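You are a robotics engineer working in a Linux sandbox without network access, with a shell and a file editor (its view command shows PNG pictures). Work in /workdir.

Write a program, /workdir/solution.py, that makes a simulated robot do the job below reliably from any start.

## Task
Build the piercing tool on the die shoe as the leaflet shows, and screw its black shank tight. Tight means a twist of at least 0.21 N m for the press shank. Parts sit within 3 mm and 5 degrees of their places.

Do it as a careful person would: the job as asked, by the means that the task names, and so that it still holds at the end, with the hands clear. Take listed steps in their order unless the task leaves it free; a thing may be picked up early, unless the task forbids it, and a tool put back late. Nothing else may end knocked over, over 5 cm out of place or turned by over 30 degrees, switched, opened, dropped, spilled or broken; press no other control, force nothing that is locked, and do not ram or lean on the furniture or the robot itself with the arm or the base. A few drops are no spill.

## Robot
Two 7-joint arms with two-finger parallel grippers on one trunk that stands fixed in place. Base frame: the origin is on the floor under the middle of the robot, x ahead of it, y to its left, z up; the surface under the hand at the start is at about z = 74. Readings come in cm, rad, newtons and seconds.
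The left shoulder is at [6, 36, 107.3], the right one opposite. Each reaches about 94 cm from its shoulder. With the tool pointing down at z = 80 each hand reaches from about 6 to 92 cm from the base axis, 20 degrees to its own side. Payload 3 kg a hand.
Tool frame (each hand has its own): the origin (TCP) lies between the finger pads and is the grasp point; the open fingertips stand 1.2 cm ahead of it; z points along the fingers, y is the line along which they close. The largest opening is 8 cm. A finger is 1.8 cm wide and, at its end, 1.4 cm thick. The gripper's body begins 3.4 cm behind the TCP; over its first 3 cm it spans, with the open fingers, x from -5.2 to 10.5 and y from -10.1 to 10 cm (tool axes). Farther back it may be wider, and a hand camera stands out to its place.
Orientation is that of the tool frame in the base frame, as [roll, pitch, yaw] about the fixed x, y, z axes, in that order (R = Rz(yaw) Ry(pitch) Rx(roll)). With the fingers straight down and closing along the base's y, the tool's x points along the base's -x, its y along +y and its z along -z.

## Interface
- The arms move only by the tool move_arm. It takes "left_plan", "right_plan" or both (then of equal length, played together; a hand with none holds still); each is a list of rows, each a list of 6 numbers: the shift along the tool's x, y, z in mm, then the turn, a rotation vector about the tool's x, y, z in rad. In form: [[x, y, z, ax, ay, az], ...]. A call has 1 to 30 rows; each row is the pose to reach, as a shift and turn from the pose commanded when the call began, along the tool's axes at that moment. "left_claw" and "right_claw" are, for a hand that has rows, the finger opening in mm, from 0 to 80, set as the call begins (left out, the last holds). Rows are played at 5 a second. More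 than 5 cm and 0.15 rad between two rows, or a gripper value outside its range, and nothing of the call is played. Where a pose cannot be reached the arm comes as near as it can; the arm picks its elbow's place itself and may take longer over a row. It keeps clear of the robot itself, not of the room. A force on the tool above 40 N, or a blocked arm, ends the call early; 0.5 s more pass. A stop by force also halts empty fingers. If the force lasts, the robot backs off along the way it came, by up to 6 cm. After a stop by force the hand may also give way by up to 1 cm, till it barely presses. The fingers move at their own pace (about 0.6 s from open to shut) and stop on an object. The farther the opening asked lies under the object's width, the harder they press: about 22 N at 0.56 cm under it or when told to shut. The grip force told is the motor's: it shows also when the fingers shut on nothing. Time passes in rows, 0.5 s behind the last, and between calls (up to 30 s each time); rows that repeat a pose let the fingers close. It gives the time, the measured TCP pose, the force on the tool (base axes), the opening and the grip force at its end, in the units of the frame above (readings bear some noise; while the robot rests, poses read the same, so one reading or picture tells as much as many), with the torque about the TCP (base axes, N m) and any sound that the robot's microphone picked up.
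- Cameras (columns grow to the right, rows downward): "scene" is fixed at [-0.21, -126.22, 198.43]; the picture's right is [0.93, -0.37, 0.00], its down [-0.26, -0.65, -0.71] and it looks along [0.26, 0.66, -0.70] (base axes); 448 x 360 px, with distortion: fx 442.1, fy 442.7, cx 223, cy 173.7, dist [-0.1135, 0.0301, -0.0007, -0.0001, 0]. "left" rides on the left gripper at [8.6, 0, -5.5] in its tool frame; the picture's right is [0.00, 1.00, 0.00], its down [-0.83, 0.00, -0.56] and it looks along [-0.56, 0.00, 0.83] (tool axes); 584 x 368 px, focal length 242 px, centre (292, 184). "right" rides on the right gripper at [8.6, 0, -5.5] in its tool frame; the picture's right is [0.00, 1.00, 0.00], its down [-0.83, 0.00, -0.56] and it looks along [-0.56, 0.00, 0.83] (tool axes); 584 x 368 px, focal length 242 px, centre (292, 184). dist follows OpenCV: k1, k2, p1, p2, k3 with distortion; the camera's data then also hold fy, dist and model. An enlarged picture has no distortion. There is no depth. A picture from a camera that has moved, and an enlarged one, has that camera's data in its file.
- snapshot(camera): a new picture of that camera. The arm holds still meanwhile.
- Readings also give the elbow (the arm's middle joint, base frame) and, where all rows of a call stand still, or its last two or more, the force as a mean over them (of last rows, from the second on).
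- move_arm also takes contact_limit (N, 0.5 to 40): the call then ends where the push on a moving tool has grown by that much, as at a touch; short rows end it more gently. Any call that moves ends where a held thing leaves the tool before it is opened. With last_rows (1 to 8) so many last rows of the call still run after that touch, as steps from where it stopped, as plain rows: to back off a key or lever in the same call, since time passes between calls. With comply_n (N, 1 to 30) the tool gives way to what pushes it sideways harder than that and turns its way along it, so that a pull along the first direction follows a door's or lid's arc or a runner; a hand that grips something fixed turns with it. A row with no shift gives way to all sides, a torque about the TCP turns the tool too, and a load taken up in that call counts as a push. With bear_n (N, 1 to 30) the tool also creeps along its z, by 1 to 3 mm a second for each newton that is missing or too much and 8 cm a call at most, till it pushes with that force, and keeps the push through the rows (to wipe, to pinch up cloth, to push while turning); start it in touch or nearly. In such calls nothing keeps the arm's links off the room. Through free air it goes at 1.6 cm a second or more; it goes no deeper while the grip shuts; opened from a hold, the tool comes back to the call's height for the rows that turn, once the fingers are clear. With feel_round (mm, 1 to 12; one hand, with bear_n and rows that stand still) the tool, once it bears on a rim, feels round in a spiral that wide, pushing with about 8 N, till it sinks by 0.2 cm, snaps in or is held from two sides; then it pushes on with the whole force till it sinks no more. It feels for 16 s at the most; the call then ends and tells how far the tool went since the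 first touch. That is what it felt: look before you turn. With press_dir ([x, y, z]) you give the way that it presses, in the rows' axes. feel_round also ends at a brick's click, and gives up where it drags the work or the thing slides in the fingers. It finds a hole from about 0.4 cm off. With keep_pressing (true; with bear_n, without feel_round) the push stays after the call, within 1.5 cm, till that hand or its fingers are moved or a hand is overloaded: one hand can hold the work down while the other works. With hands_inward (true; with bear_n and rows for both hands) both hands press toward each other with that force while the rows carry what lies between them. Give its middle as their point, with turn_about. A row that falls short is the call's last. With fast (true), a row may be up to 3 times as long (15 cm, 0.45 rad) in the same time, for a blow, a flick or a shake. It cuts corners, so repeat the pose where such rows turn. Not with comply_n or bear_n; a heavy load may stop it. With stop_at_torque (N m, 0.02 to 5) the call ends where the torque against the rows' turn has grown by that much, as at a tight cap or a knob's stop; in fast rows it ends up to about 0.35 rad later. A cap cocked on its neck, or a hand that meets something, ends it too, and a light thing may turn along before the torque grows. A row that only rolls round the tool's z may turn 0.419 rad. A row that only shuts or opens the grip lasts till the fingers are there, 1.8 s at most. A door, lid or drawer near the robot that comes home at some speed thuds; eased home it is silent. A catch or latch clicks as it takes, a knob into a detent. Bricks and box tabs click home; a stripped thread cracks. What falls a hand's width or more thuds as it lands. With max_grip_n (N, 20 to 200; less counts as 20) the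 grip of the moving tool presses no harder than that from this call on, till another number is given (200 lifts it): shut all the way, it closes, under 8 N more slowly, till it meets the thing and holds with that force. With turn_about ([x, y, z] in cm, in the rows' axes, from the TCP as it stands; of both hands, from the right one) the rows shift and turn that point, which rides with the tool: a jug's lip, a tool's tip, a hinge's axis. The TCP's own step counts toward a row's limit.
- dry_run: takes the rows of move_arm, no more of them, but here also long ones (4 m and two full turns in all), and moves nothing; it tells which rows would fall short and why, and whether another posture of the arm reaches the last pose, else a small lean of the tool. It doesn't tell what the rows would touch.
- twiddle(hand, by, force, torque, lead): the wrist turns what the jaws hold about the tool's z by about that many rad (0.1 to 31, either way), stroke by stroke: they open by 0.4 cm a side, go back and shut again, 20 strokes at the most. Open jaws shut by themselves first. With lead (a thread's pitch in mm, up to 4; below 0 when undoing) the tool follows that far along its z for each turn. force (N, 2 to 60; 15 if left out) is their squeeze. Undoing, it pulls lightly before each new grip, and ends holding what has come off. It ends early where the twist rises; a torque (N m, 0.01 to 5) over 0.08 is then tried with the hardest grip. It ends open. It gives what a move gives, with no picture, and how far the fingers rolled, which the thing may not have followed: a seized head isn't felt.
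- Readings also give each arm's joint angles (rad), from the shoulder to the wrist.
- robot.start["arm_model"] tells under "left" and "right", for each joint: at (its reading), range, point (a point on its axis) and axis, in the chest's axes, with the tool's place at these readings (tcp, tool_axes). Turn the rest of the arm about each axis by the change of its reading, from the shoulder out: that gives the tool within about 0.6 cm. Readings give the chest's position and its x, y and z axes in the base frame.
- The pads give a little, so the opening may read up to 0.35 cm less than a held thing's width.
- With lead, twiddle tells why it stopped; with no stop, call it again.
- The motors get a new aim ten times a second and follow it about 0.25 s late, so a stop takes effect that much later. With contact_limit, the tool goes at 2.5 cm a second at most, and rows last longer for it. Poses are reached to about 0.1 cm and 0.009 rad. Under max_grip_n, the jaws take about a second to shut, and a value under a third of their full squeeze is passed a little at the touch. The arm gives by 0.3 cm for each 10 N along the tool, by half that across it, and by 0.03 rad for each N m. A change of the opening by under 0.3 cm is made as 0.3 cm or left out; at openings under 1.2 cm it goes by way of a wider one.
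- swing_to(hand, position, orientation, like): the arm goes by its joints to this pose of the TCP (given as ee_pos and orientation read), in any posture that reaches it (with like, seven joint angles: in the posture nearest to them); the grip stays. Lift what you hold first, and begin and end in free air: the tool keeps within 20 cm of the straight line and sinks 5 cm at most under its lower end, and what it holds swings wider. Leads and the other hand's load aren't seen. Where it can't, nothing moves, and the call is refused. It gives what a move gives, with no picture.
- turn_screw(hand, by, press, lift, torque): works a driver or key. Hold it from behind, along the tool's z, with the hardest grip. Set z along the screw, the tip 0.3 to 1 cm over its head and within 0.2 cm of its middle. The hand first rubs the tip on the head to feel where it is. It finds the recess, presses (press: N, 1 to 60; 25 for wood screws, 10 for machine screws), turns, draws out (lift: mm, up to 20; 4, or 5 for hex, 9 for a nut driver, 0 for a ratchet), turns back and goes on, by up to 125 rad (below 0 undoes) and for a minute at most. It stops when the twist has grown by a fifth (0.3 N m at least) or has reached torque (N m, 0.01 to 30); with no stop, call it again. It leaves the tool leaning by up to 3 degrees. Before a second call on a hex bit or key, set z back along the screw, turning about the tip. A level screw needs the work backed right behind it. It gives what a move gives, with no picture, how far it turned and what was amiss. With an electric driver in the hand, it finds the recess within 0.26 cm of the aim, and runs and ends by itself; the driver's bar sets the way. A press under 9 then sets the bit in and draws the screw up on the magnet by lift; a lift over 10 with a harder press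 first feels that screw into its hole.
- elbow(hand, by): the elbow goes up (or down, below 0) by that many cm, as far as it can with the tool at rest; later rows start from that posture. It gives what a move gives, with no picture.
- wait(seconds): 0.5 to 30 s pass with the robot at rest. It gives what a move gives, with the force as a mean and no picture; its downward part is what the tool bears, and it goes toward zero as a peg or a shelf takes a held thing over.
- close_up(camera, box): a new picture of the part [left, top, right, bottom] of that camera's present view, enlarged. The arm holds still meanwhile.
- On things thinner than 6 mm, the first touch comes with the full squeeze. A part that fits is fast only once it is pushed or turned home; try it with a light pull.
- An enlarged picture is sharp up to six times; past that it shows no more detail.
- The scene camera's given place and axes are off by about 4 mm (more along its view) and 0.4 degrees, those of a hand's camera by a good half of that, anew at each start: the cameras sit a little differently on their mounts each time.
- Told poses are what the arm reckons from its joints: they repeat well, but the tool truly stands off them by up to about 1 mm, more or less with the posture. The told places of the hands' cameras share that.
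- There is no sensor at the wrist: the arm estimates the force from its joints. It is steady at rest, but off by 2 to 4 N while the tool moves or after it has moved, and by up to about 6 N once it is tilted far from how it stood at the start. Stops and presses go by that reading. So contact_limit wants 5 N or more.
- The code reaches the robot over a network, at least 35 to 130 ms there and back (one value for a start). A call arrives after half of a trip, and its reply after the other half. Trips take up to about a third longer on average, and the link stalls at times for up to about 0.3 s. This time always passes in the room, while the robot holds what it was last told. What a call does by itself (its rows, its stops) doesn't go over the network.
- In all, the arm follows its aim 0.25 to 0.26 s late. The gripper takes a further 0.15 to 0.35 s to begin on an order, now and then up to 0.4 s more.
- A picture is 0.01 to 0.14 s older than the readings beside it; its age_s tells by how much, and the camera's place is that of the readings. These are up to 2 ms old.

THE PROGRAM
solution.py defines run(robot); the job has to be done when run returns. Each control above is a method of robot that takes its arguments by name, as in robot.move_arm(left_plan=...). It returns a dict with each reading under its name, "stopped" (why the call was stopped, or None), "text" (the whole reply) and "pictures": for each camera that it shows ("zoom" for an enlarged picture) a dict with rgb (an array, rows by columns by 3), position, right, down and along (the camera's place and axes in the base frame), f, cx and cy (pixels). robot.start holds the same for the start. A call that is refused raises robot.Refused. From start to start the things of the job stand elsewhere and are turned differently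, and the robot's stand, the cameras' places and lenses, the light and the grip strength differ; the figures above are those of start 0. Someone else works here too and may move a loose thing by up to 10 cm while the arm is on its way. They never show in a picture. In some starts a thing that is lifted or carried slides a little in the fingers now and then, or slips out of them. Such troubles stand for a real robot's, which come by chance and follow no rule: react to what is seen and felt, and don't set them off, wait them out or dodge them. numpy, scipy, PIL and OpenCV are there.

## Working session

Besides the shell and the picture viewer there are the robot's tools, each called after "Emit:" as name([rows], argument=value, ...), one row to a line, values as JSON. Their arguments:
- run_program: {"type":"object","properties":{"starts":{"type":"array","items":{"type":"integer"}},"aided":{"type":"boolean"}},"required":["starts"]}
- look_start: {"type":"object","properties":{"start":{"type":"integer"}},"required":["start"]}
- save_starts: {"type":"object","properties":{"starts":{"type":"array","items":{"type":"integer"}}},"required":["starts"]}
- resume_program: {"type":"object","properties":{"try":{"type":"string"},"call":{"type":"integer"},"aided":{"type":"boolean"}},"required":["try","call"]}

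Start 0 reads:
time: 0.0
left_ee_pos: [60.23, 21.12, 100.99]
left_orientation: [-3.141, -0.002, 3.14]
left_ft_force: [0.0, 0.0, 0.0]
left_torque: [0.0, 0.0, 0.0]
left_opening: 8.0
left_gripper_force: 0.0
left_joint angles: [0.182, 0.11, 0.089, 2.096, -0.012, 0.937, 0.274]
left_elbow: [17.3, 33.19, 137.8]
right_ee_pos: [60.65, -31.83, 106.86]
right_orientation: [-3.142, 0.0, -3.142]
right_ft_force: [0.0, 0.0, 0.0]
right_torque: [0.0, 0.0, 0.0]
right_opening: 8.0
right_gripper_force: 0.1
right_joint angles: [0.058, 0.003, 0.017, 2.07, 0.0, 1.066, 0.077]
right_elbow: [14.31, -35.42, 138.9]
chest position: [0.0, 0.0, 107.29]
chest axes: [[1.0, 0.0, 0.0], [0.0, 1.0, 0.0], [0.0, 0.0, 1.0]]
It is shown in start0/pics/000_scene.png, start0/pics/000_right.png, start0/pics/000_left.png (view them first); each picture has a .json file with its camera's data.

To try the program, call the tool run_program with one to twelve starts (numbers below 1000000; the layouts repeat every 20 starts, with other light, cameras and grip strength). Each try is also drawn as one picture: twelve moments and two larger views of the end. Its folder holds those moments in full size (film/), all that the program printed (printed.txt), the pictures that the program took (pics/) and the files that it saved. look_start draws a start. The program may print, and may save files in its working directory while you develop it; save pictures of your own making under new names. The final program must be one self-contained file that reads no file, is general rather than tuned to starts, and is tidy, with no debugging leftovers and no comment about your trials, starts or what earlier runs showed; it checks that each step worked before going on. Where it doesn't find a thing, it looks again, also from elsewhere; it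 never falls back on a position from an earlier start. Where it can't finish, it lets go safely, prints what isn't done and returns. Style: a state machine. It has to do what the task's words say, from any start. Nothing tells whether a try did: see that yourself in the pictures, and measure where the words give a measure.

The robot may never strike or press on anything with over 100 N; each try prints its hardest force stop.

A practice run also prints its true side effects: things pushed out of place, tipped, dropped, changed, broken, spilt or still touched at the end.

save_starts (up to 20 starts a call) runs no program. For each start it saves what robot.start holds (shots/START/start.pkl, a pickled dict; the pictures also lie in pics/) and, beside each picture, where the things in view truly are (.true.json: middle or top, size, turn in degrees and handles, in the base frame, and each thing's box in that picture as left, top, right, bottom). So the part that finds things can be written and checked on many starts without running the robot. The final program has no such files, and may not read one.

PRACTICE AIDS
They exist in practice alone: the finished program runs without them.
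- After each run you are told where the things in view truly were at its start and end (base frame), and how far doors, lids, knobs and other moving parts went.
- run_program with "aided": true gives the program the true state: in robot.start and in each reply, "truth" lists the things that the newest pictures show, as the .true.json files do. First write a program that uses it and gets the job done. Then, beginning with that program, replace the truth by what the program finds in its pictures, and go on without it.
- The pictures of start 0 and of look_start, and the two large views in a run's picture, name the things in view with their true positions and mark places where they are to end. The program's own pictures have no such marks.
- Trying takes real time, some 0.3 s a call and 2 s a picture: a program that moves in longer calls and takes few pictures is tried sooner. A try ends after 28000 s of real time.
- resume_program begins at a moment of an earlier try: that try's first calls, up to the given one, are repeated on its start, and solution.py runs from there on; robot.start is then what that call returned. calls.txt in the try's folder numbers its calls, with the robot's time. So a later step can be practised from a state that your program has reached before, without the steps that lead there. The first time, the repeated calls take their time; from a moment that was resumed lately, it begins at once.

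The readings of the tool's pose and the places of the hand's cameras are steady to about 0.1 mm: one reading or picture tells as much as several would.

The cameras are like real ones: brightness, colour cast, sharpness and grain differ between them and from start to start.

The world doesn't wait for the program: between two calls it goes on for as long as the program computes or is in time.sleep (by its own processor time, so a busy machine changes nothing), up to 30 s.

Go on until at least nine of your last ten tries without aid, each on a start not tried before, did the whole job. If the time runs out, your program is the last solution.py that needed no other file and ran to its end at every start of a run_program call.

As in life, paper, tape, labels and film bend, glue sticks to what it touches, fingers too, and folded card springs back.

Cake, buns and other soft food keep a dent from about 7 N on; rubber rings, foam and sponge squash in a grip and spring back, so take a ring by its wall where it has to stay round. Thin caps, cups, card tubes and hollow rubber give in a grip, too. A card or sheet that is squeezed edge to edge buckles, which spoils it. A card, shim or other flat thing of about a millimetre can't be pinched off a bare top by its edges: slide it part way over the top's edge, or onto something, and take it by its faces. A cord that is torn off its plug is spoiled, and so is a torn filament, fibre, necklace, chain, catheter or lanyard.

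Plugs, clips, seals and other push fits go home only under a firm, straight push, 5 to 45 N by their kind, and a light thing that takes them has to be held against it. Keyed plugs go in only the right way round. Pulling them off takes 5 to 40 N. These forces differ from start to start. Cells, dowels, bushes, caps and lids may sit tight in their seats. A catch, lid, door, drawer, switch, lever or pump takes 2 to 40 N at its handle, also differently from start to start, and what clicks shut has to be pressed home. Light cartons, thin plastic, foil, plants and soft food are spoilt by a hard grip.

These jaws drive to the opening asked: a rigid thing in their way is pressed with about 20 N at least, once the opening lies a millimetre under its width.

```bash
cd /workdir; ls -laR . | head -50; for f in start0/pics/*.json; do echo $f; cat $f; echo; done; nproc; free -g; python3 -c "import cv2, scipy, numpy; print(cv2.__version__, scipy.__version__, numpy.__version__)"
```

```text
.:
total 16
drwxr-xr-x  4 agent agent 4096 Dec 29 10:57 .
drwxr-xr-x 22 root  root  4096 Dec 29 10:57 ..
drwxr-xr-x  2 agent agent 4096 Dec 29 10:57 pics
drwxr-xr-x  3 agent agent 4096 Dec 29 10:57 start0

./pics:
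total 8
drwxr-xr-x 2 agent agent 4096 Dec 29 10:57 .
drwxr-xr-x 4 agent agent 4096 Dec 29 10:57 ..

./start0:
total 12
drwxr-xr-x 3 agent agent 4096 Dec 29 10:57 .
drwxr-xr-x 4 agent agent 4096 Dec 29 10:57 ..
drwxr-xr-x 2 agent agent 4096 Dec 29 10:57 pics

./start0/pics:
total 836
drwxr-xr-x 2 agent agent   4096 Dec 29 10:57 .
drwxr-xr-x 3 agent agent   4096 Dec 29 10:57 ..
-rw-r--r-- 1 agent agent    194 Jan  1  1970 000_left.json
-rw-r--r-- 1 agent agent 252486 Jan  1  1970 000_left.png
-rw-r--r-- 1 agent agent    194 Jan  1  1970 000_right.json
-rw-r--r-- 1 agent agent 291196 Jan  1  1970 000_right.png
-rw-r--r-- 1 agent agent    278 Jan  1  1970 000_scene.json
-rw-r--r-- 1 agent agent 284576 Jan  1  1970 000_scene.png
start0/pics/000_left.json
{"position": [51.65, 21.28, 106.5], "right": [0.0024, 1.0, -0.0014], "down": [0.8273, -0.0013, 0.5616], "along": [0.5616, -0.0024, -0.8273], "f": 242.2, "cx": 292.0, "cy": 184.0, "age_s": 0.026}
start0/pics/000_right.json
{"position": [52.0, -31.74, 112.21], "right": [0.0002, 1.0, -0.0014], "down": [0.8266, 0.0006, 0.5627], "along": [0.5627, -0.0012, -0.8266], "f": 242.2, "cx": 292.0, "cy": 184.0, "age_s": 0.045}
start0/pics/000_scene.json
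{"position": [-0.21, -126.22, 198.43], "right": [0.9299, -0.3677, 0.0], "down": [-0.2574, -0.6508, -0.7143], "along": [0.2627, 0.6642, -0.6999], "f": 442.1, "cx": 223.0, "cy": 173.7, "fy": 442.7, "dist": [-0.1135, 0.0301, -0.0007, -0.0001, 0], "model": "radial", "age_s": 0.074}
2
               total        used        free      shared  buff/cache   available
Mem:               3           0           3           0           0           3
Swap:              0           0           0
4.12.0 1.16.1 2.3.5
```

View /workdir/start0/pics/000_scene.png

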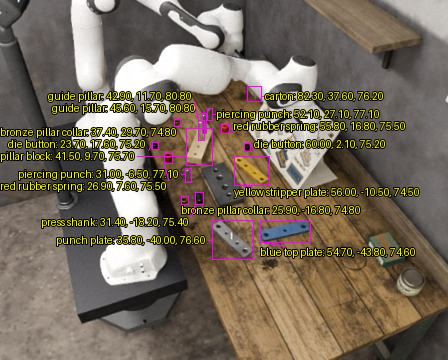

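View /workdir/start0/pics/000_right.png

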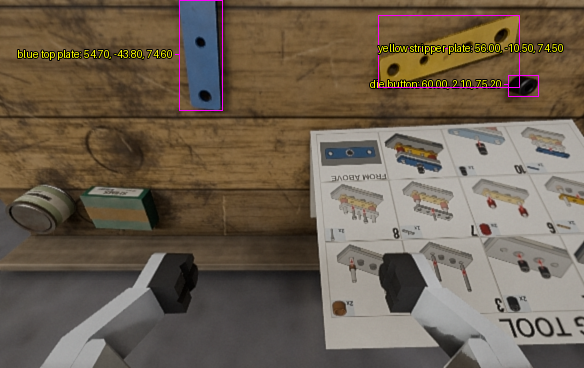

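View /workdir/start0/pics/000_left.png

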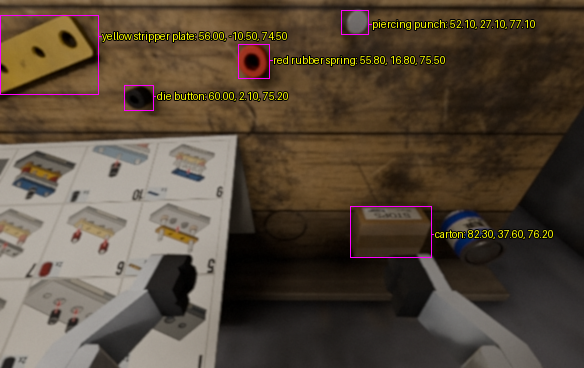

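Emit:
save_starts(starts=[0,1,2,3,4,5,6,7,8,9,10,11,12,13,14,15,16,17,18,19])

```text
shots/0: start.pkl, pics/000_scene.true.json, pics/000_right.true.json, pics/000_left.true.json
shots/1: start.pkl, pics/000_scene.true.json, pics/000_right.true.json, pics/000_left.true.json
shots/2: start.pkl, pics/000_scene.true.json, pics/000_right.true.json, pics/000_left.true.json
shots/3: start.pkl, pics/000_scene.true.json, pics/000_right.true.json, pics/000_left.true.json
shots/4: start.pkl, pics/000_scene.true.json, pics/000_right.true.json, pics/000_left.true.json
shots/5: start.pkl, pics/000_scene.true.json, pics/000_right.true.json, pics/000_left.true.json
shots/6: start.pkl, pics/000_scene.true.json, pics/000_right.true.json, pics/000_left.true.json
shots/7: start.pkl, pics/000_scene.true.json, pics/000_right.true.json, pics/000_left.true.json
shots/8: start.pkl, pics/000_scene.true.json, pics/000_right.true.json, pics/000_left.true.json
shots/9: start.pkl, pics/000_scene.true.json, pics/000_right.true.json, pics/000_left.true.json
shots/10: start.pkl, pics/000_scene.true.json, pics/000_right.true.json, pics/000_left.true.json
shots/11: start.pkl, pics/000_scene.true.json, pics/000_right.true.json, pics/000_left.true.json
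shots/12: start.pkl, pics/000_scene.true.json, pics/000_right.true.json, pics/000_left.true.json
shots/13: start.pkl, pics/000_scene.true.json, pics/000_right.true.json, pics/000_left.true.json
shots/14: start.pkl, pics/000_scene.true.json, pics/000_right.true.json, pics/000_left.true.json
shots/15: start.pkl, pics/000_scene.true.json, pics/000_right.true.json, pics/000_left.true.json
shots/16: start.pkl, pics/000_scene.true.json, pics/000_right.true.json, pics/000_left.true.json
shots/17: start.pkl, pics/000_scene.true.json, pics/000_right.true.json, pics/000_left.true.json
shots/18: start.pkl, pics/000_scene.true.json, pics/000_right.true.json, pics/000_left.true.json
shots/19: start.pkl, pics/000_scene.true.json, pics/000_right.true.json, pics/000_left.true.json
```

Emit:
look_start(start=1)

```text
time: 0.0
left_ee_pos: [43.02, 38.61, 101.72]
left_orientation: [-3.141, 0.0, -3.142]
left_ft_force: [0.0, 0.0, 0.0]
left_torque: [0.0, 0.0, 0.0]
left_opening: 8.0
left_gripper_force: 0.0
left_joint angles: [-0.103, -0.478, 0.031, 2.7, 0.019, 0.918, -0.086]
left_elbow: [-1.18, 35.01, 139.19]
right_ee_pos: [47.96, -6.86, 101.71]
right_orientation: [3.14, 0.002, -3.14]
right_ft_force: [0.0, 0.0, 0.0]
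right_torque: [0.0, 0.0, 0.0]
right_opening: 8.0
right_gripper_force: 0.0
right_joint angles: [0.531, -0.045, 0.075, 2.271, 0.005, 0.915, 0.6]
right_elbow: [11.5, -31.99, 139.19]
chest position: [0.0, -0.02, 107.3]
chest axes: [[1.0, 0.0, 0.0], [0.0, 1.0, 0.0], [0.0, 0.0, 1.0]]
pictures: runs/002_start1/pics/000_scene.png, runs/002_start1/pics/000_right.png, runs/002_start1/pics/000_left.png
```

```bash
cd /workdir; ls -R shots/0 runs; cat shots/0/pics/000_scene.true.json; echo; cat shots/0/pics/000_left.true.json; python3 -c "
import pickle
d=pickle.load(open('shots/0/start.pkl','rb'))
for k,v in d.items():
    if k=='pictures':
        for c,p in v.items():
            print(c,{a:(b if a!='rgb' else b.shape) for a,b in p.items()})
    else: print(k,repr(v))
"
```

```text
runs:
002_start1

runs/002_start1:
pics

runs/002_start1/pics:
000_left.json
000_left.png
000_right.json
000_right.png
000_scene.json
000_scene.png

shots/0:
pics
start.pkl

shots/0/pics:
000_left.json
000_left.png
000_left.true.json
000_right.json
000_right.png
000_right.true.json
000_scene.json
000_scene.png
000_scene.true.json
{"time_s": 0.0, "things": [{"name": "guide pillar", "centre": [45.6, 15.7, 80.8], "size": [1.6, 1.6, 12.4], "yaw": -124.0, "tilt": 0, "foot_top_z": [74.6, 87.0], "box": [202, 113, 206, 133]}, {"name": "die button", "centre": [23.7, 17.6, 75.2], "size": [2.4, 2.4, 2.4], "yaw": 143.0, "tilt": 0, "foot_top_z": [74.0, 76.4], "box": [152, 142, 158, 149]}, {"name": "bronze pillar collar", "centre": [25.9, -16.8, 74.8], "size": [2.6, 2.6, 1.6], "yaw": 118.0, "tilt": 0, "foot_top_z": [74.0, 75.6], "box": [181, 196, 188, 204]}, {"name": "red rubber spring", "centre": [55.8, 16.8, 75.5], "size": [3.2, 3.2, 3.0], "yaw": 99.0, "tilt": 0, "foot_top_z": [74.0, 77.0], "box": [221, 124, 229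, 133]}, {"name": "piercing punch", "centre": [31.0, -6.5, 77.1], "size": [1.8, 1.8, 6.3], "yaw": -14.0, "tilt": 0, "foot_top_z": [74.0, 80.3], "box": [185, 168, 191, 182]}, {"name": "guide pillar", "centre": [42.9, 11.7, 80.8], "size": [1.6, 1.6, 12.4], "yaw": -124.0, "tilt": 0, "foot_top_z": [74.6, 87.0], "box": [198, 120, 204, 140]}, {"name": "die button", "centre": [60.0, 2.1, 75.2], "size": [2.4, 2.4, 2.4], "yaw": -27.0, "tilt": 0, "foot_top_z": [74.0, 76.4], "box": [244, 143, 250, 151]}, {"name": "bronze pillar collar", "centre": [37.4, 29.7, 74.8], "size": [2.6, 2.6, 1.6], "yaw": -125.0, "tilt": 0, "foot_top_z": [74.0, 75.6], "box": [174, 119, 180, 126]}, {"name": "red rubber spring", "centre": [26.9, 7.6, 75.5], "size": [3.2, 3.2, 3.0], "yaw": -51.0, "tilt": 0, "foot_top_z": [74.0, 77.0], "box": [164, 153, 172, 163]}, {"name": "piercing punch", "centre": [52.1, 27.1, 77.1], "size": [1.8, 1.8, 6.3], "yaw": 173.0, "tilt": 0, "foot_top_z": [74.0, 80.3], "box": [207, 108, 212, 120]}, {"name": "yellow stripper plate", "centre": [56.0, -10.5, 74.5], "size": [17.6, 4.0, 1.0], "yaw": 107.0, "tilt": 0, "foot_top_z": [74.0, 75.0], "box": [234, 156, 269, 185]}, {"name": "punch plate", "centre": [35.8, -40.0, 76.6], "size": [17.6, 4.4, 5.2], "yaw": -71.0, "tilt": 0, "foot_top_z": [74.0, 79.2], "box": [212, 220, 253, 259]}, {"name": "blue top plate", "centre": [54.7, -43.8, 74.6], "size": [17.6, 4.4, 1.2], "yaw": 174.0, "tilt": 0, "foot_top_z": [74.0, 75.2], "box": [260, 221, 310, 242]}, {"name": "press shank", "centre": [31.4, -18.2, 75.4], "size": [2.8, 2.8, 4.0], "yaw": -101.0, "tilt": 94, "foot_top_z": [73.8, 76.9], "box": [195, 192, 203, 204]}, {"name": "pillar block", "centre": [41.5, 9.7, 75.7], "size": [19.0, 6.4, 3.4], "yaw": -124.0, "tilt": 0, "foot_top_z": [74.0, 77.4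], "box": [186, 128, 212, 165]}, {"name": "carton", "centre": [82.3, 37.6, 76.2], "size": [11.0, 8.0, 4.5], "yaw": -89.0, "tilt": 0, "foot_top_z": [74.0, 78.5], "box": [247, 86, 261, 101]}]}
{"time_s": 0.0, "things": [{"name": "guide pillar", "centre": [45.6, 15.7, 80.8], "size": [1.6, 1.6, 12.4], "yaw": -124.0, "tilt": 0, "foot_top_z": [74.6, 87.0]}, {"name": "die button", "centre": [23.7, 17.6, 75.2], "size": [2.4, 2.4, 2.4], "yaw": 143.0, "tilt": 0, "foot_top_z": [74.0, 76.4]}, {"name": "bronze pillar collar", "centre": [25.9, -16.8, 74.8], "size": [2.6, 2.6, 1.6], "yaw": 118.0, "tilt": 0, "foot_top_z": [74.0, 75.6]}, {"name": "red rubber spring", "centre": [55.8, 16.8, 75.5], "size": [3.2, 3.2, 3.0], "yaw": 99.0, "tilt": 0, "foot_top_z": [74.0, 77.0], "box": [238, 44, 269, 78]}, {"name": "piercing punch", "centre": [31.0, -6.5, 77.1], "size": [1.8, 1.8, 6.3], "yaw": -14.0, "tilt": 0, "foot_top_z": [74.0, 80.3]}, {"name": "guide pillar", "centre": [42.9, 11.7, 80.8], "size": [1.6, 1.6, 12.4], "yaw": -124.0, "tilt": 0, "foot_top_z": [74.6, 87.0]}, {"name": "die button", "centre": [60.0, 2.1, 75.2], "size": [2.4, 2.4, 2.4], "yaw": -27.0, "tilt": 0, "foot_top_z": [74.0, 76.4], "box": [124, 85, 153, 110]}, {"name": "bronze pillar collar", "centre": [37.4, 29.7, 74.8], "size": [2.6, 2.6, 1.6], "yaw": -125.0, "tilt": 0, "foot_top_z": [74.0, 75.6]}, {"name": "red rubber spring", "centre": [26.9, 7.6, 75.5], "size": [3.2, 3.2, 3.0], "yaw": -51.0, "tilt": 0, "foot_top_z": [74.0, 77.0]}, {"name": "piercing punch", "centre": [52.1, 27.1, 77.1], "size": [1.8, 1.8, 6.3], "yaw": 173.0, "tilt": 0, "foot_top_z": [74.0, 80.3], "box": [341, 10, 368, 34]}, {"name": "yellow stripper plate", "centre": [56.0, -10.5, 74.5], "size": [17.6, 4.0, 1.0], "yaw": 107.0, "tilt": 0, "foot_top_z": [74.0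, 75.0], "box": [0, 15, 98, 94]}, {"name": "punch plate", "centre": [35.8, -40.0, 76.6], "size": [17.6, 4.4, 5.2], "yaw": -71.0, "tilt": 0, "foot_top_z": [74.0, 79.2]}, {"name": "blue top plate", "centre": [54.7, -43.8, 74.6], "size": [17.6, 4.4, 1.2], "yaw": 174.0, "tilt": 0, "foot_top_z": [74.0, 75.2]}, {"name": "press shank", "centre": [31.4, -18.2, 75.4], "size": [2.8, 2.8, 4.0], "yaw": -101.0, "tilt": 94, "foot_top_z": [73.8, 76.9]}, {"name": "pillar block", "centre": [41.5, 9.7, 75.7], "size": [19.0, 6.4, 3.4], "yaw": -124.0, "tilt": 0, "foot_top_z": [74.0, 77.4]}, {"name": "carton", "centre": [82.3, 37.6, 76.2], "size": [11.0, 8.0, 4.5], "yaw": -89.0, "tilt": 0, "foot_top_z": [74.0, 78.5], "box": [350, 206, 431, 257]}]}stopped None
text 'time: 0.0\nleft_ee_pos: [60.23, 21.12, 100.99]\nleft_orientation: [-3.141, -0.002, 3.14]\nleft_ft_force: [0.0, 0.0, 0.0]\nleft_torque: [0.0, 0.0, 0.0]\nleft_opening: 8.0\nleft_gripper_force: 0.0\nleft_joint angles: [0.182, 0.11, 0.089, 2.096, -0.012, 0.937, 0.274]\nleft_elbow: [17.3, 33.19, 137.8]\nright_ee_pos: [60.65, -31.83, 106.86]\nright_orientation: [-3.142, 0.0, -3.142]\nright_ft_force: [0.0, 0.0, 0.0]\nright_torque: [0.0, 0.0, 0.0]\nright_opening: 8.0\nright_gripper_force: 0.1\nright_joint angles: [0.058, 0.003, 0.017, 2.07, 0.0, 1.066, 0.077]\nright_elbow: [14.31, -35.42, 138.9]\nchest position: [0.0, 0.0, 107.29]\nchest axes: [[1.0, 0.0, 0.0], [0.0, 1.0, 0.0], [0.0, 0.0, 1.0]]'
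time 0.0
left_ee_pos [60.23, 21.12, 100.99]
left_orientation [-3.141, -0.002, 3.14]
left_ft_force [0.0, 0.0, 0.0]
left_torque [0.0, 0.0, 0.0]
left_opening 8.0
left_gripper_force 0.0
left_joint angles [0.182, 0.11, 0.089, 2.096, -0.012, 0.937, 0.274]
left_elbow [17.3, 33.19, 137.8]
right_ee_pos [60.65, -31.83, 106.86]
right_orientation [-3.142, 0.0, -3.142]
right_ft_force [0.0, 0.0, 0.0]
right_torque [0.0, 0.0, 0.0]
right_opening 8.0
right_gripper_force 0.1
right_joint angles [0.058, 0.003, 0.017, 2.07, 0.0, 1.066, 0.077]
right_elbow [14.31, -35.42, 138.9]
chest position [0.0, 0.0, 107.29]
chest axes [[1.0, 0.0, 0.0], [0.0, 1.0, 0.0], [0.0, 0.0, 1.0]]
scene {'position': array([  -0.21, -126.22,  198.43]), 'right': array([ 0.9299, -0.3677,  0.    ]), 'down': array([-0.2574, -0.6508, -0.7143]), 'along': array([ 0.2627,  0.6642, -0.6999]), 'f': 442.1, 'cx': 223.0, 'cy': 173.7, 'fy': 442.7, 'dist': array([-1.135e-01,  3.010e-02, -7.000e-04, -1.000e-04,  0.000e+00]), 'model': 'radial', 'age_s': 0.074, 'rgb': (360, 448, 3)}
right {'position': array([ 52.  , -31.74, 112.21]), 'right': array([ 2.0e-04,  1.0e+00, -1.4e-03]), 'down': array([8.266e-01, 6.000e-04, 5.627e-01]), 'along': array([ 0.5627, -0.0012, -0.8266]), 'f': 242.2, 'cx': 292.0, 'cy': 184.0, 'age_s': 0.045, 'rgb': (368, 584, 3)}
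left {'position': array([ 51.65,  21.28, 106.5 ]), 'right': array([ 0.0024,  1.    , -0.0014]), 'down': array([ 0.8273, -0.0013,  0.5616]), 'along': array([ 0.5616, -0.0024, -0.8273]), 'f': 242.2, 'cx': 292.0, 'cy': 184.0, 'age_s': 0.026, 'rgb': (368, 584, 3)}
arm_model {'left': {'at': [0.18064, 0.10943, 0.08901, 2.09562, -0.01169, 0.93811, 0.27402], 'range': [[-2.86234, 2.86234], [-1.72788, 1.72788], [-2.86234, 2.86234], [0.10472, 3.03687], [-2.86234, 2.86234], [-0.57596, 3.12414], [-3.64774, 2.07694]], 'point': [[6.0, 36.0, 0.0], [6.0, 36.0, 0.0], [9.39, 35.38, 31.41], [17.3, 33.19, 30.51], [51.79, 23.52, 14.42], [51.79, 23.52, 14.42], [60.25, 21.12, 3.71]], 'axis': [[0.0, 0.0, -1.0], [0.1797, 0.9837, 0.0], [-0.1074, 0.0196, -0.994], [0.2658, 0.964, -0.0097], [-0.7753, 0.2198, 0.5922], [0.2725, 0.9622, -0.0003], [0.0011, 0.0, 1.0]], 'slides': [False, False, False, False, False, False, False], 'tcp': [60.24, 21.12, -6.29], 'tool_axes': [[-1.0, 0.002, 0.0011], [0.002, 1.0, 0.0], [-0.0011, 0.0, -1.0]]}, 'right': {'at': [0.05777, 0.00384, 0.01833, 2.07048, 0.0, 1.06709, 0.07662], 'range': [[-2.86234, 2.86234], [-1.72788, 1.72788], [-2.86234, 2.86234], [0.10472, 3.03687], [-2.86234, 2.86234], [-0.57596, 3.12414], [-3.64774, 2.07694]], 'point': [[6.0, -36.0, 0.0], [6.0, -36.0, 0.0], [6.12, -35.99, 31.6], [14.35, -35.37, 31.57], [51.85, -32.5, 20.27], [51.85, -32.5, 20.27], [60.63, -31.83, 9.57]], 'axis': [[0.0, 0.0, 1.0], [-0.0578, 0.9983, 0.0], [0.0038, 0.0002, 1.0], [-0.0761, 0.9971, 0.0001], [0.8734, 0.0667, -0.4824], [-0.0761, 0.9971, 0.0], [0.0002, 0.0, -1.0]], 'slides': [False, False, False, False, False, False, False], 'tcp': [60.63, -31.83, -0.43], 'tool_axes': [[-1.0, 0.0004, -0.0002], [0.0004, 1.0, 0.0], [0.0002, 0.0, -1.0]]}}
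```

View /workdir/runs/002_start1/pics/000_scene.png

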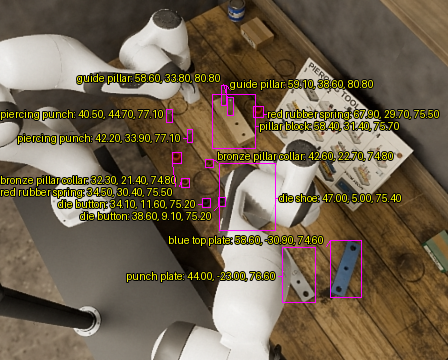

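View /workdir/runs/002_start1/pics/000_right.png

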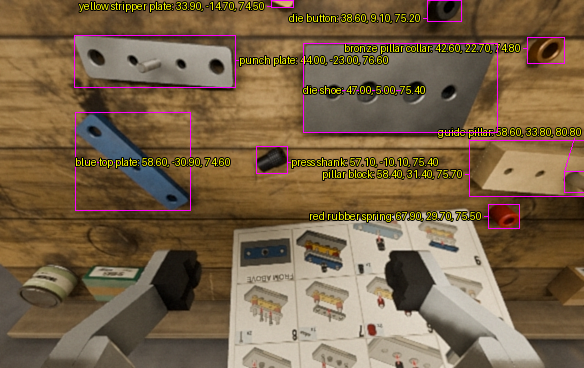

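View /workdir/runs/002_start1/pics/000_left.png

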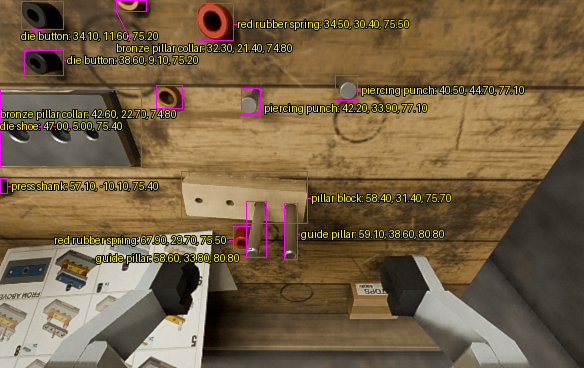

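```bash
cd /workdir; cat > lay.py <<'E'
import json,pickle,glob
for s in range(20):
    d=pickle.load(open(f'shots/{s}/start.pkl','rb'))
    T={}
    for c in ['scene','left','right']:
        for t in json.load(open(f'shots/{s}/pics/000_{c}.true.json'))['things']:
            T[(t['name'],tuple(t['centre']))]=t
    print(s,d['left_ee_pos'],d['right_ee_pos'],d['chest position'],d['pictures']['scene']['position'])
    o=[]
    for k in sorted(T):
        t=T[k]; n=''.join(w[:3] for w in t['name'].split())
        o.append(f"{n}({t['centre'][0]:.0f},{t['centre'][1]:.0f},{t['yaw']:.0f}{'' if t['tilt']==0 else ',t%d'%t['tilt']})")
    print('   ',' '.join(o))
sz={}
for s in range(20):
    for c in ['scene','left','right']:
        for t in json.load(open(f'shots/{s}/pics/000_{c}.true.json'))['things']:
            sz.setdefault(t['name'],set()).add((tuple(t['size']),tuple(t['foot_top_z'])))
for k,v in sz.items(): print(k,v)
E
python3 lay.py
```

```text
0 [60.23, 21.12, 100.99] [60.65, -31.83, 106.86] [0.0, 0.0, 107.29] [  -0.21 -126.22  198.43]
    blutoppla(55,-44,174) bropilcol(26,-17,118) bropilcol(37,30,-125) car(82,38,-89) diebut(24,18,143) diebut(60,2,-27) guipil(43,12,-124) guipil(46,16,-124) piepun(31,-6,-14) piepun(52,27,173) pilblo(42,10,-124) presha(31,-18,-101,t94) punpla(36,-40,-71) redrubspr(27,8,-51) redrubspr(56,17,99) yelstrpla(56,-10,107)
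1 [43.02, 38.61, 101.72] [47.96, -6.86, 101.71] [0.0, -0.02, 107.3] [ 13.61 -29.54 210.88]
    blutoppla(59,-31,-148) bropilcol(32,21,-89) bropilcol(43,23,-50) diebut(34,12,19) diebut(39,9,3) diesho(47,5,-90) guipil(59,34,-95) guipil(59,39,-95) piepun(40,45,66) piepun(42,34,-88) pilblo(58,31,-95) presha(57,-10,-59,t94) punpla(44,-23,-94) redrubspr(34,30,134) redrubspr(68,30,-161) yelstrpla(34,-15,70)
2 [44.81, 31.53, 99.86] [62.19, -10.99, 105.28] [-0.01, 0.0, 107.31] [  4.74 -65.29 136.01]
    blutoppla(52,-25,-90) bropilcol(36,5,-49) bropilcol(54,35,-83) diebut(34,28,28) diebut(47,34,-85) guipil(61,32,-88) guipil(61,27,-88) lea(77,3,-91) piepun(40,21,-164) piepun(58,5,-117) pilblo(61,25,-88) presha(60,-30,58,t94) punpla(45,-22,-77) redrubspr(46,28,-129) redrubspr(49,19,-140) yelstrpla(34,-26,104)
3 [49.39, 31.96, 108.4] [67.62, -18.08, 98.69] [0.0, 0.0, 107.3] [ 17.77 -10.59 183.99]
    blutoppla(57,-23,11) bropilcol(37,26,-15) bropilcol(54,2,149) diebut(28,-12,-94) diebut(30,-2,127) guipil(56,28,-100) guipil(57,33,-100) lea(73,6,-91) piepun(40,12,115) piepun(48,11,60) pilblo(56,26,-100) presha(43,-21,80,t94) punpla(45,-42,122) redrubspr(30,13,94) redrubspr(32,6,-45) yelstrpla(30,-27,-90)
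4 [51.88, 34.37, 100.53] [48.17, -5.86, 98.43] [0.01, -0.01, 107.3] [ -8.91  -6.09 212.58]
    blutoppla(60,-34,180) bropilcol(53,33,11) bropilcol(59,7,36) diebut(58,34,-119) diebut(60,1,-113) diesho(42,-5,-90) guipil(48,19,-113) guipil(50,24,-113) piepun(28,23,-156) piepun(44,31,-19) pilblo(47,17,-113) presha(26,-6,-27,t94) punpla(55,-18,-106) redrubspr(27,10,-114) redrubspr(35,33,21) yelstrpla(43,-29,-82)
5 [49.59, 30.27, 103.08] [61.11, -16.15, 108.79] [0.0, -0.01, 107.29] [ 47.62 -72.44 144.31]
    blutoppla(63,-29,131) bropilcol(54,18,-162) bropilcol(77,27,156) diebut(43,-3,-5) diebut(60,40,143) guipil(63,25,-92) guipil(63,30,-92) lea(85,-12,-82) piepun(37,22,-61) piepun(48,13,-164) pilblo(62,23,-92) presha(42,-13,-143,t94) punpla(48,-30,-98) redrubspr(44,38,172) redrubspr(53,11,78) yelstrpla(39,-29,74)
6 [55.13, 38.24, 106.66] [66.01, -12.58, 103.69] [-0.0, -0.01, 107.31] [ 23.19 -75.48 138.29]
    blutoppla(59,-38,-170) bropilcol(38,29,81) bropilcol(68,-14,-115) diebut(39,14,150) diebut(64,8,-51) diesho(52,-5,-90) guipil(61,31,-78) guipil(62,26,-78) lea(84,-10,-91) piepun(43,28,-138) piepun(71,15,55) presha(69,8,-85,t94) punpla(45,-32,-92) redrubspr(46,34,37) redrubspr(48,28,-19) yelstrpla(38,-32,-98)
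7 [36.33, 48.93, 103.28] [62.03, 3.7, 100.77] [-0.0, 0.01, 107.3] [  5.63 -70.18 138.3 ]
    blutoppla(39,-28,130) bropilcol(32,15,75) bropilcol(40,19,174) diebut(48,35,-95) diebut(57,50,-2) diesho(47,5,-90) guipil(58,39,-89) guipil(59,35,-89) lea(76,14,-84) piepun(35,37,-74) piepun(52,20,81) presha(40,-14,90,t94) punpla(58,-20,89) redrubspr(33,29,-130) redrubspr(60,14,114) yelstrpla(34,0,-92)
8 [53.32, 25.89, 103.42] [57.16, -21.91, 100.44] [-0.01, 0.01, 107.31] [ 34.52  -1.89 185.29]
    blutoppla(64,-36,-99) bropilcol(44,-10,-26) bropilcol(72,-7,-91) diebut(44,-19,-24) diebut(50,25,-11) diesho(57,-10,-90) guipil(68,23,-87) guipil(69,18,-87) piepun(41,7,176) piepun(59,12,39) pilblo(69,16,-87) presha(73,-28,132,t94) punpla(52,-40,-98) redrubspr(69,33,-3) redrubspr(70,2,-128) yelstrpla(45,-35,90)
9 [47.5, 22.06, 107.43] [55.28, -17.94, 100.59] [-0.02, 0.0, 107.28] [ 34.66 -11.15 186.17]
    blutoppla(73,-32,126) bropilcol(57,17,177) bropilcol(77,5,-131) diebut(52,5,80) diebut(70,1,80) diesho(62,-5,-90) guipil(66,27,-81) guipil(67,22,-81) piepun(50,35,74) piepun(80,37,41) pilblo(67,20,-81) presha(54,-28,-179,t94) punpla(56,-41,118) redrubspr(48,18,-94) redrubspr(75,18,-164) yelstrpla(51,-16,107)
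10 [49.39, 29.43, 99.26] [50.75, -13.67, 99.08] [-0.01, -0.01, 107.28] [ 23.98 -14.28 184.35]
    blutoppla(65,-35,-180) bropilcol(40,30,-32) bropilcol(50,11,-168) diebut(53,20,-91) diebut(59,4,70) diesho(47,-5,-90) guipil(60,28,-86) guipil(60,23,-86) piepun(48,26,6) piepun(59,35,0) pilblo(60,21,-86) presha(37,-10,-36,t94) punpla(40,-29,145) redrubspr(32,10,147) redrubspr(38,20,-141) yelstrpla(30,-6,-88)
11 [57.81, 20.44, 99.95] [64.54, -25.51, 98.99] [-0.01, 0.01, 107.31] [  26.06 -100.87  117.96]
    blutoppla(53,-48,125) bropilcol(39,32,3) bropilcol(54,-15,19) diebut(33,-14,-107) diebut(36,3,-66) guipil(57,15,-93) guipil(57,20,-93) lea(75,-23,-83) piepun(41,3,50) piepun(49,15,-155) pilblo(57,13,-93) presha(47,-31,54,t94) punpla(39,-40,-87) redrubspr(35,24,-169) redrubspr(49,32,112) yelstrpla(31,-29,98)
12 [46.84, 28.3, 105.02] [51.93, -15.11, 100.76] [0.02, -0.01, 107.29] [  13.12 -118.32  153.02]
    blutoppla(55,-15,75) bropilcol(26,-18,173) bropilcol(27,-1,10) diebut(35,3,-93) diebut(42,18,73) diesho(42,-15,-90) guipil(54,12,-92) guipil(54,17,-92) lea(74,-21,-82) piepun(49,23,-54) piepun(60,20,-156) presha(27,-24,-97,t94) punpla(57,-49,161) redrubspr(33,14,60) redrubspr(42,2,162) yelstrpla(41,-35,-176)
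13 [51.51, 23.95, 104.15] [45.5, -25.6, 103.17] [-0.01, 0.01, 107.3] [  18.55 -116.    151.47]
    blutoppla(70,-38,169) bropilcol(45,0,-118) bropilcol(70,-0,-35) diebut(45,28,-89) diebut(52,15,78) diesho(57,-10,-90) guipil(70,18,-98) guipil(70,22,-98) piepun(60,4,136) piepun(74,-17,-79) pilblo(70,15,-98) presha(44,-22,41,t94) punpla(54,-35,-90) redrubspr(42,8,-110) redrubspr(49,21,63) yelstrpla(44,-42,58)
14 [58.42, 32.45, 104.93] [62.75, -27.15, 103.32] [0.01, 0.0, 107.3] [ 20.26  -5.19 177.28]
    blutoppla(64,-29,83) bropilcol(43,-5,-176) bropilcol(61,1,-8) diebut(37,-2,-6) diebut(56,15,-42) diesho(52,-5,-90) guipil(66,30,-84) guipil(66,26,-84) piepun(41,12,165) piepun(61,-15,-155) pilblo(66,23,-84) presha(70,-14,68,t94) punpla(46,-30,89) redrubspr(41,30,12) redrubspr(52,24,81) yelstrpla(37,-30,95)
15 [48.02, 41.04, 107.67] [48.06, -6.69, 102.81] [-0.01, 0.01, 107.28] [  6.28  81.04 136.5 ]
    blutoppla(57,-18,-85) bropilcol(52,-4,-3) bropilcol(52,12,64) diebut(28,26,141) diebut(32,6,177) diesho(42,0,-90) guipil(45,38,-87) guipil(45,33,-87) piepun(37,19,127) piepun(66,38,88) pilblo(45,30,-87) presha(46,-16,118,t94) punpla(39,-25,-90) redrubspr(29,-1,-95) redrubspr(43,14,-100) yelstrpla(32,-17,97)
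16 [57.5, 13.93, 104.94] [48.05, -27.47, 99.92] [-0.01, 0.0, 107.3] [  3.36 -78.18 141.75]
    blutoppla(41,-38,-93) bropilcol(29,-22,-17) bropilcol(37,-0,47) diebut(39,7,54) diebut(41,17,-95) diesho(42,-15,-90) guipil(51,10,-90) guipil(51,15,-90) piepun(28,20,125) piepun(66,22,73) pilblo(50,8,-90) presha(47,-31,-91,t94) punpla(55,-14,-72) redrubspr(27,-9,-155) redrubspr(40,33,-1) yelstrpla(32,-42,78)
17 [49.82, 20.33, 98.58] [57.27, -20.83, 99.74] [-0.01, -0.01, 107.3] [  2.6   -9.89 178.05]
    blutoppla(50,-33,-73) bropilcol(28,33,-38) bropilcol(37,36,123) diebut(29,-18,-40) diebut(36,-20,-63) guipil(56,28,-90) guipil(56,23,-90) lea(68,-17,-89) piepun(32,24,9) piepun(36,20,-90) pilblo(56,21,-90) presha(34,-8,-34,t94) punpla(38,-35,-101) redrubspr(27,8,-61) redrubspr(30,16,-53) yelstrpla(30,-34,-87)
18 [53.59, 22.68, 101.38] [52.39, -25.1, 108.58] [0.02, 0.0, 107.29] [  1.94 -14.79 180.62]
    blutoppla(50,-42,86) bropilcol(26,-8,-6) bropilcol(54,-2,117) diebut(28,19,-144) diebut(33,-3,-149) guipil(57,27,-91) guipil(57,32,-91) lea(71,-11,-91) piepun(28,26,90) piepun(34,-10,28) pilblo(57,25,-91) presha(55,-21,-119,t94) punpla(39,-33,99) redrubspr(42,31,142) redrubspr(42,25,-169) yelstrpla(27,-27,86)
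19 [43.61, 44.48, 108.39] [48.33, -3.99, 100.97] [-0.0, -0.01, 107.28] [ -5.06  74.85 145.84]
    blutoppla(61,-19,-80) bropilcol(46,16,-109) bropilcol(65,44,34) diebut(41,31,99) diesho(47,0,-90) guipil(56,29,-92) guipil(56,34,-92) lea(81,4,-98) piepun(38,47,81) piepun(52,19,-116) pilblo(56,26,-92) presha(61,9,-131,t94) punpla(50,-35,-93) redrubspr(37,12,-120) redrubspr(69,30,-92) yelstrpla(33,-19,99)
guide pillar {((1.6, 1.6, 12.4), (74.6, 87.0))}
die button {((2.4, 2.4, 2.4), (74.0, 76.4))}
bronze pillar collar {((2.6, 2.6, 1.6), (74.0, 75.6))}
red rubber spring {((3.2, 3.2, 3.0), (74.0, 77.0))}
piercing punch {((1.8, 1.8, 6.3), (74.0, 80.3))}
yellow stripper plate {((17.6, 4.0, 1.0), (74.0, 75.0))}
punch plate {((17.6, 4.4, 5.2), (74.0, 79.2))}
blue top plate {((17.6, 4.4, 1.2), (74.0, 75.2))}
press shank {((2.8, 2.8, 4.0), (73.8, 76.9))}
pillar block {((19.0, 6.4, 3.4), (74.0, 77.4))}
carton {((11.0, 8.0, 4.5), (74.0, 78.5))}
die shoe {((21.0, 10.0, 2.8), (74.0, 76.8))}
leaflet {((42.0, 19.3, 26.5), (74.0, 100.5))}
```

```bash
cd /workdir; python3 -c "
import cv2,numpy as np
ims=[cv2.imread(f'shots/{s}/pics/000_scene.png') for s in range(20)]
print([i.shape for i in ims])
ims=[cv2.resize(i,(448,360)) for i in ims]
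cv2.imwrite('pics/m_scene.png',np.vstack([np.hstack(ims[r*4:r*4+4]) for r in range(5)]))
"
```

```text
[(360, 448, 3), (360, 448, 3), (360, 448, 3), (360, 448, 3), (360, 448, 3), (360, 448, 3), (360, 448, 3), (360, 448, 3), (360, 448, 3), (360, 448, 3), (360, 448, 3), (360, 448, 3), (360, 448, 3), (360, 448, 3), (360, 448, 3), (360, 448, 3), (360, 448, 3), (360, 448, 3), (360, 448, 3), (360, 448, 3)]
```

View /workdir/pics/m_scene.png

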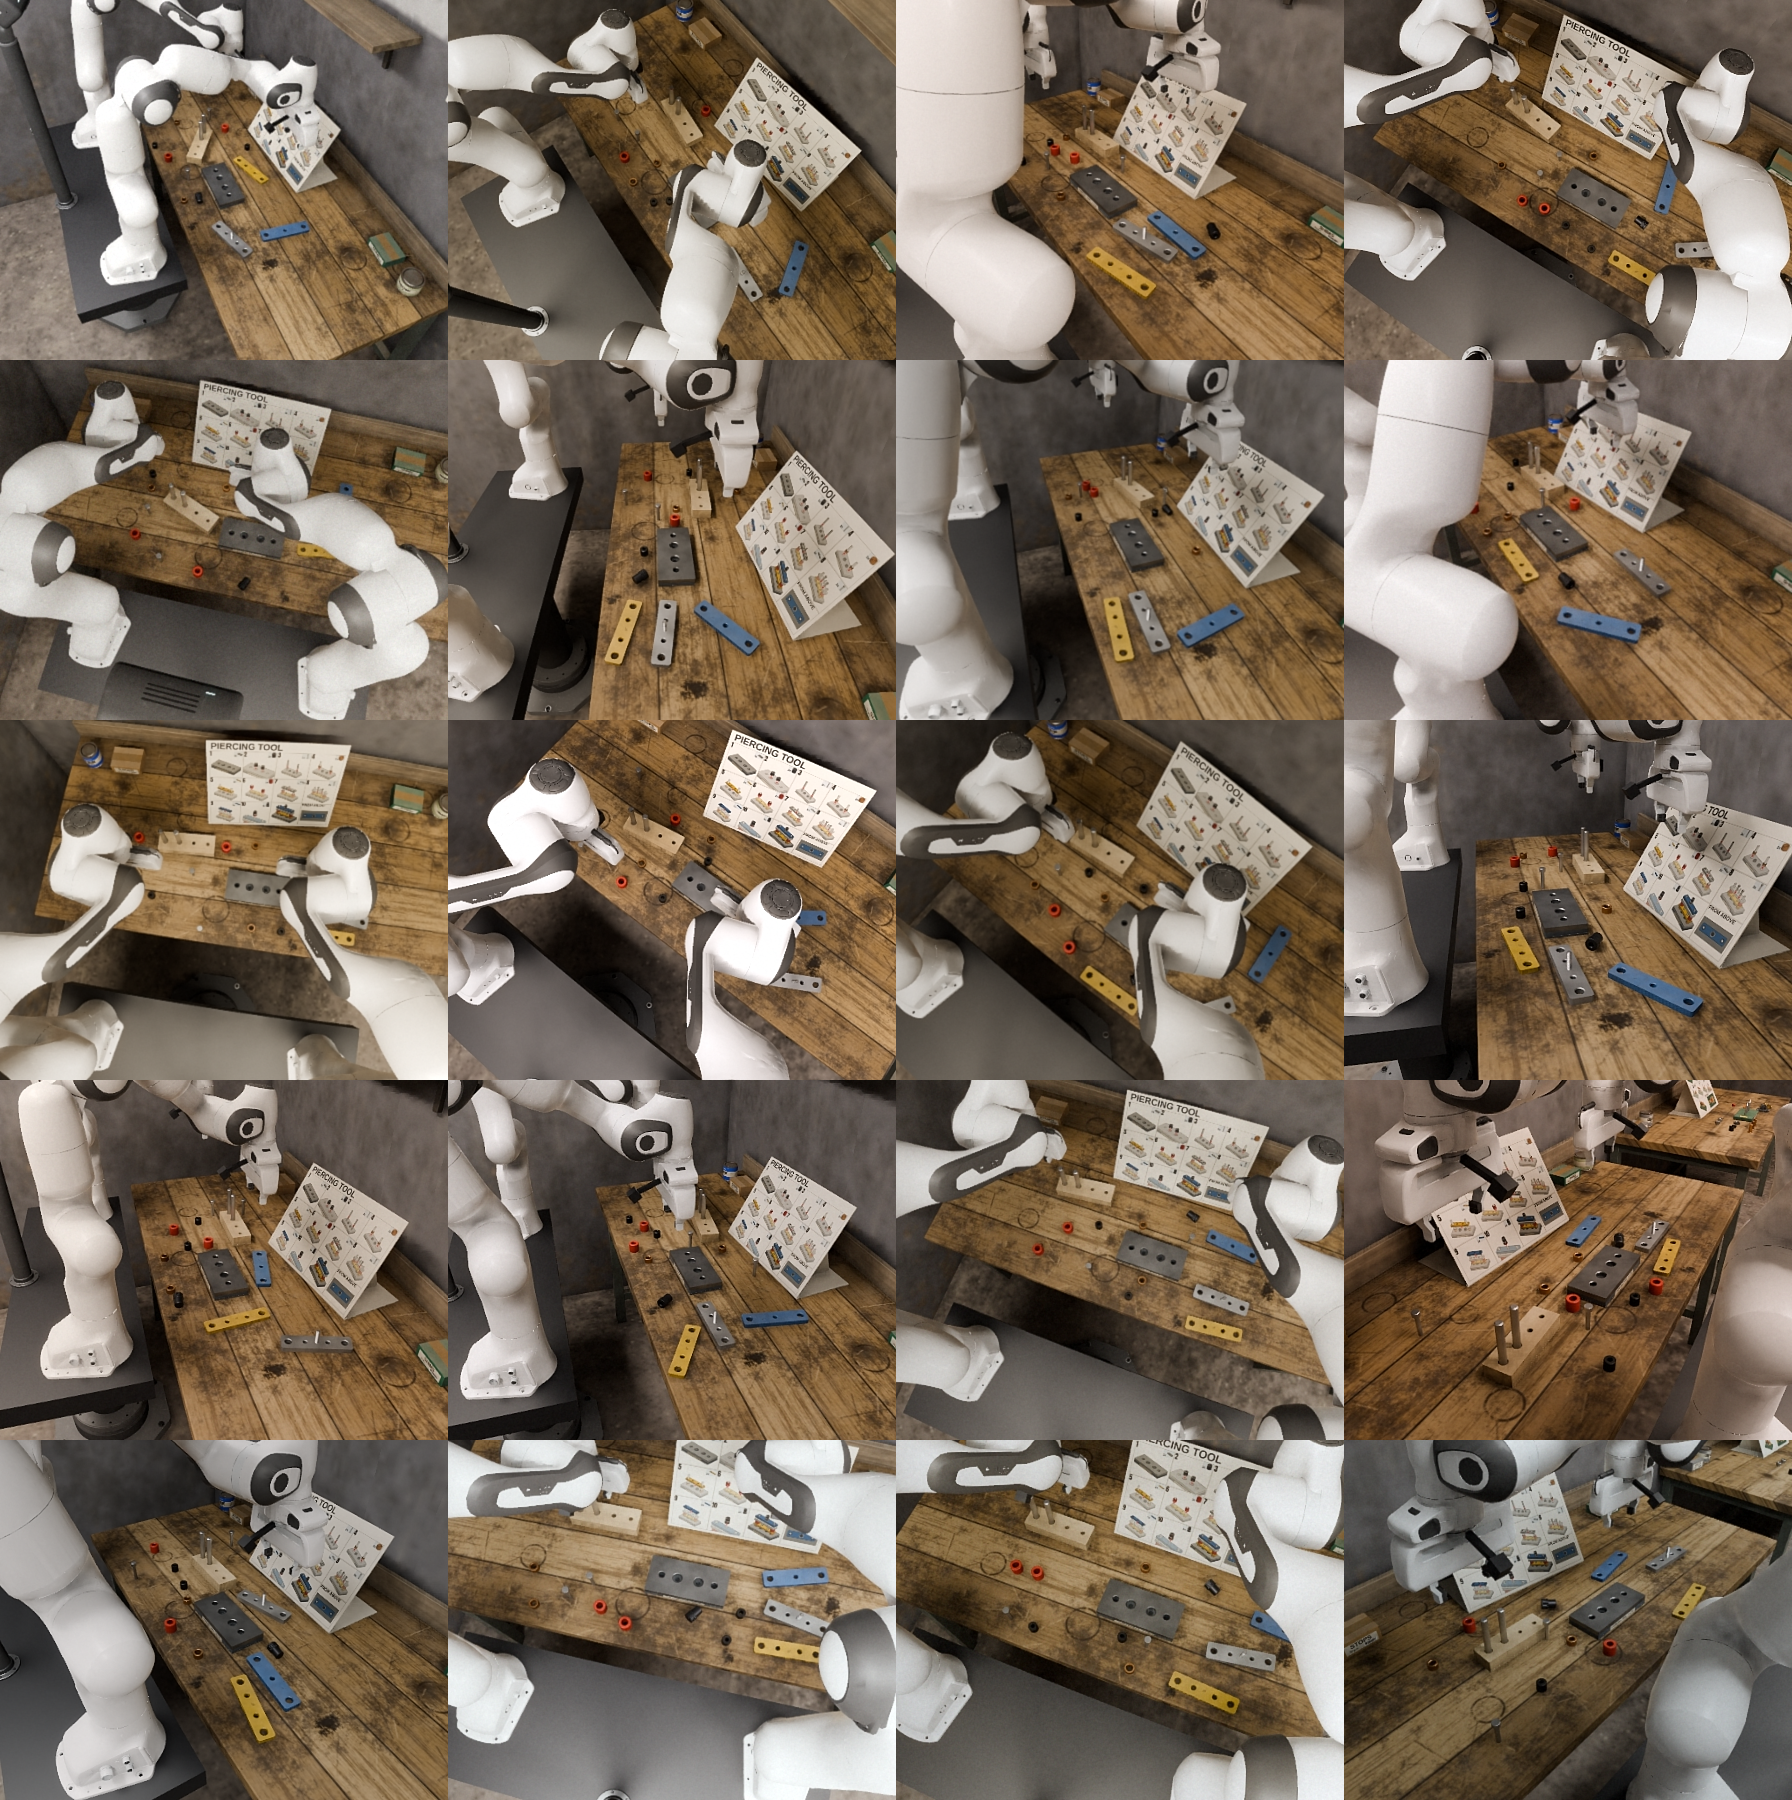

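```bash
cd /workdir; mkdir -p dev; cat > dev/base.py <<'E'
import numpy as np, cv2, pickle, time
from scipy.spatial.transform import Rotation as Rot
def Rof(o): return Rot.from_euler('xyz',o).as_matrix()
def down(yaw=0.0,pitch=0.0):
    return Rot.from_euler('z',yaw).as_matrix()@Rot.from_euler('y',pitch).as_matrix()@np.diag([-1.,1,-1])
class Arm:
    def __init__(s,robot,side):
        s.r=robot; s.side=side
        s.p=np.array(robot.start[side+'_ee_pos'],float); s.R=Rof(robot.start[side+'_orientation'])
    def go(s,p,R=None,claw=None,step=4.0,hold=0,**kw):
        p=np.array(p,float); R=s.R if R is None else R
        rv=Rot.from_matrix(s.R.T@R).as_rotvec(); d=s.R.T@(p-s.p)
        n=int(max(1,np.ceil(np.linalg.norm(d)/step),np.ceil(np.linalg.norm(rv)/0.14)))
        rows=[list(map(float,np.r_[d*10*k/n,rv*k/n])) for k in range(1,n+1)]
        rows+= [rows[-1]]*hold
        a={s.side+'_plan':rows}
        if claw is not None: a[s.side+'_claw']=claw
        o=s.r.move_arm(**a,**kw)
        s.p=p;s.R=R
        if o['stopped']:
            s.p=np.array(o[s.side+'_ee_pos'],float); s.R=Rof(o[s.side+'_orientation'])
        return o
E
cat dev/base.py > solution.py; cat >> solution.py <<'E'
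def run(robot):
    r=Arm(robot,'right'); l=Arm(robot,'left')
    o=l.go([45,35,105]); print(o['text']); print(o.keys(), o['pictures'].keys())
    o=r.go([55,-12,106],down(0,-0.35),claw=80); print(o['text'])
    o=robot.snapshot(camera='right'); print(o['text'])
    for y in (0,110,220):
        for x in (130,260):
            o=robot.close_up(camera='right',box=[x,y,x+200,y+126]); print(o['text'],{k:(v if k!='rgb' else v.shape) for k,v in o['pictures']['zoom'].items()})
E
```

```text
(no output)
```

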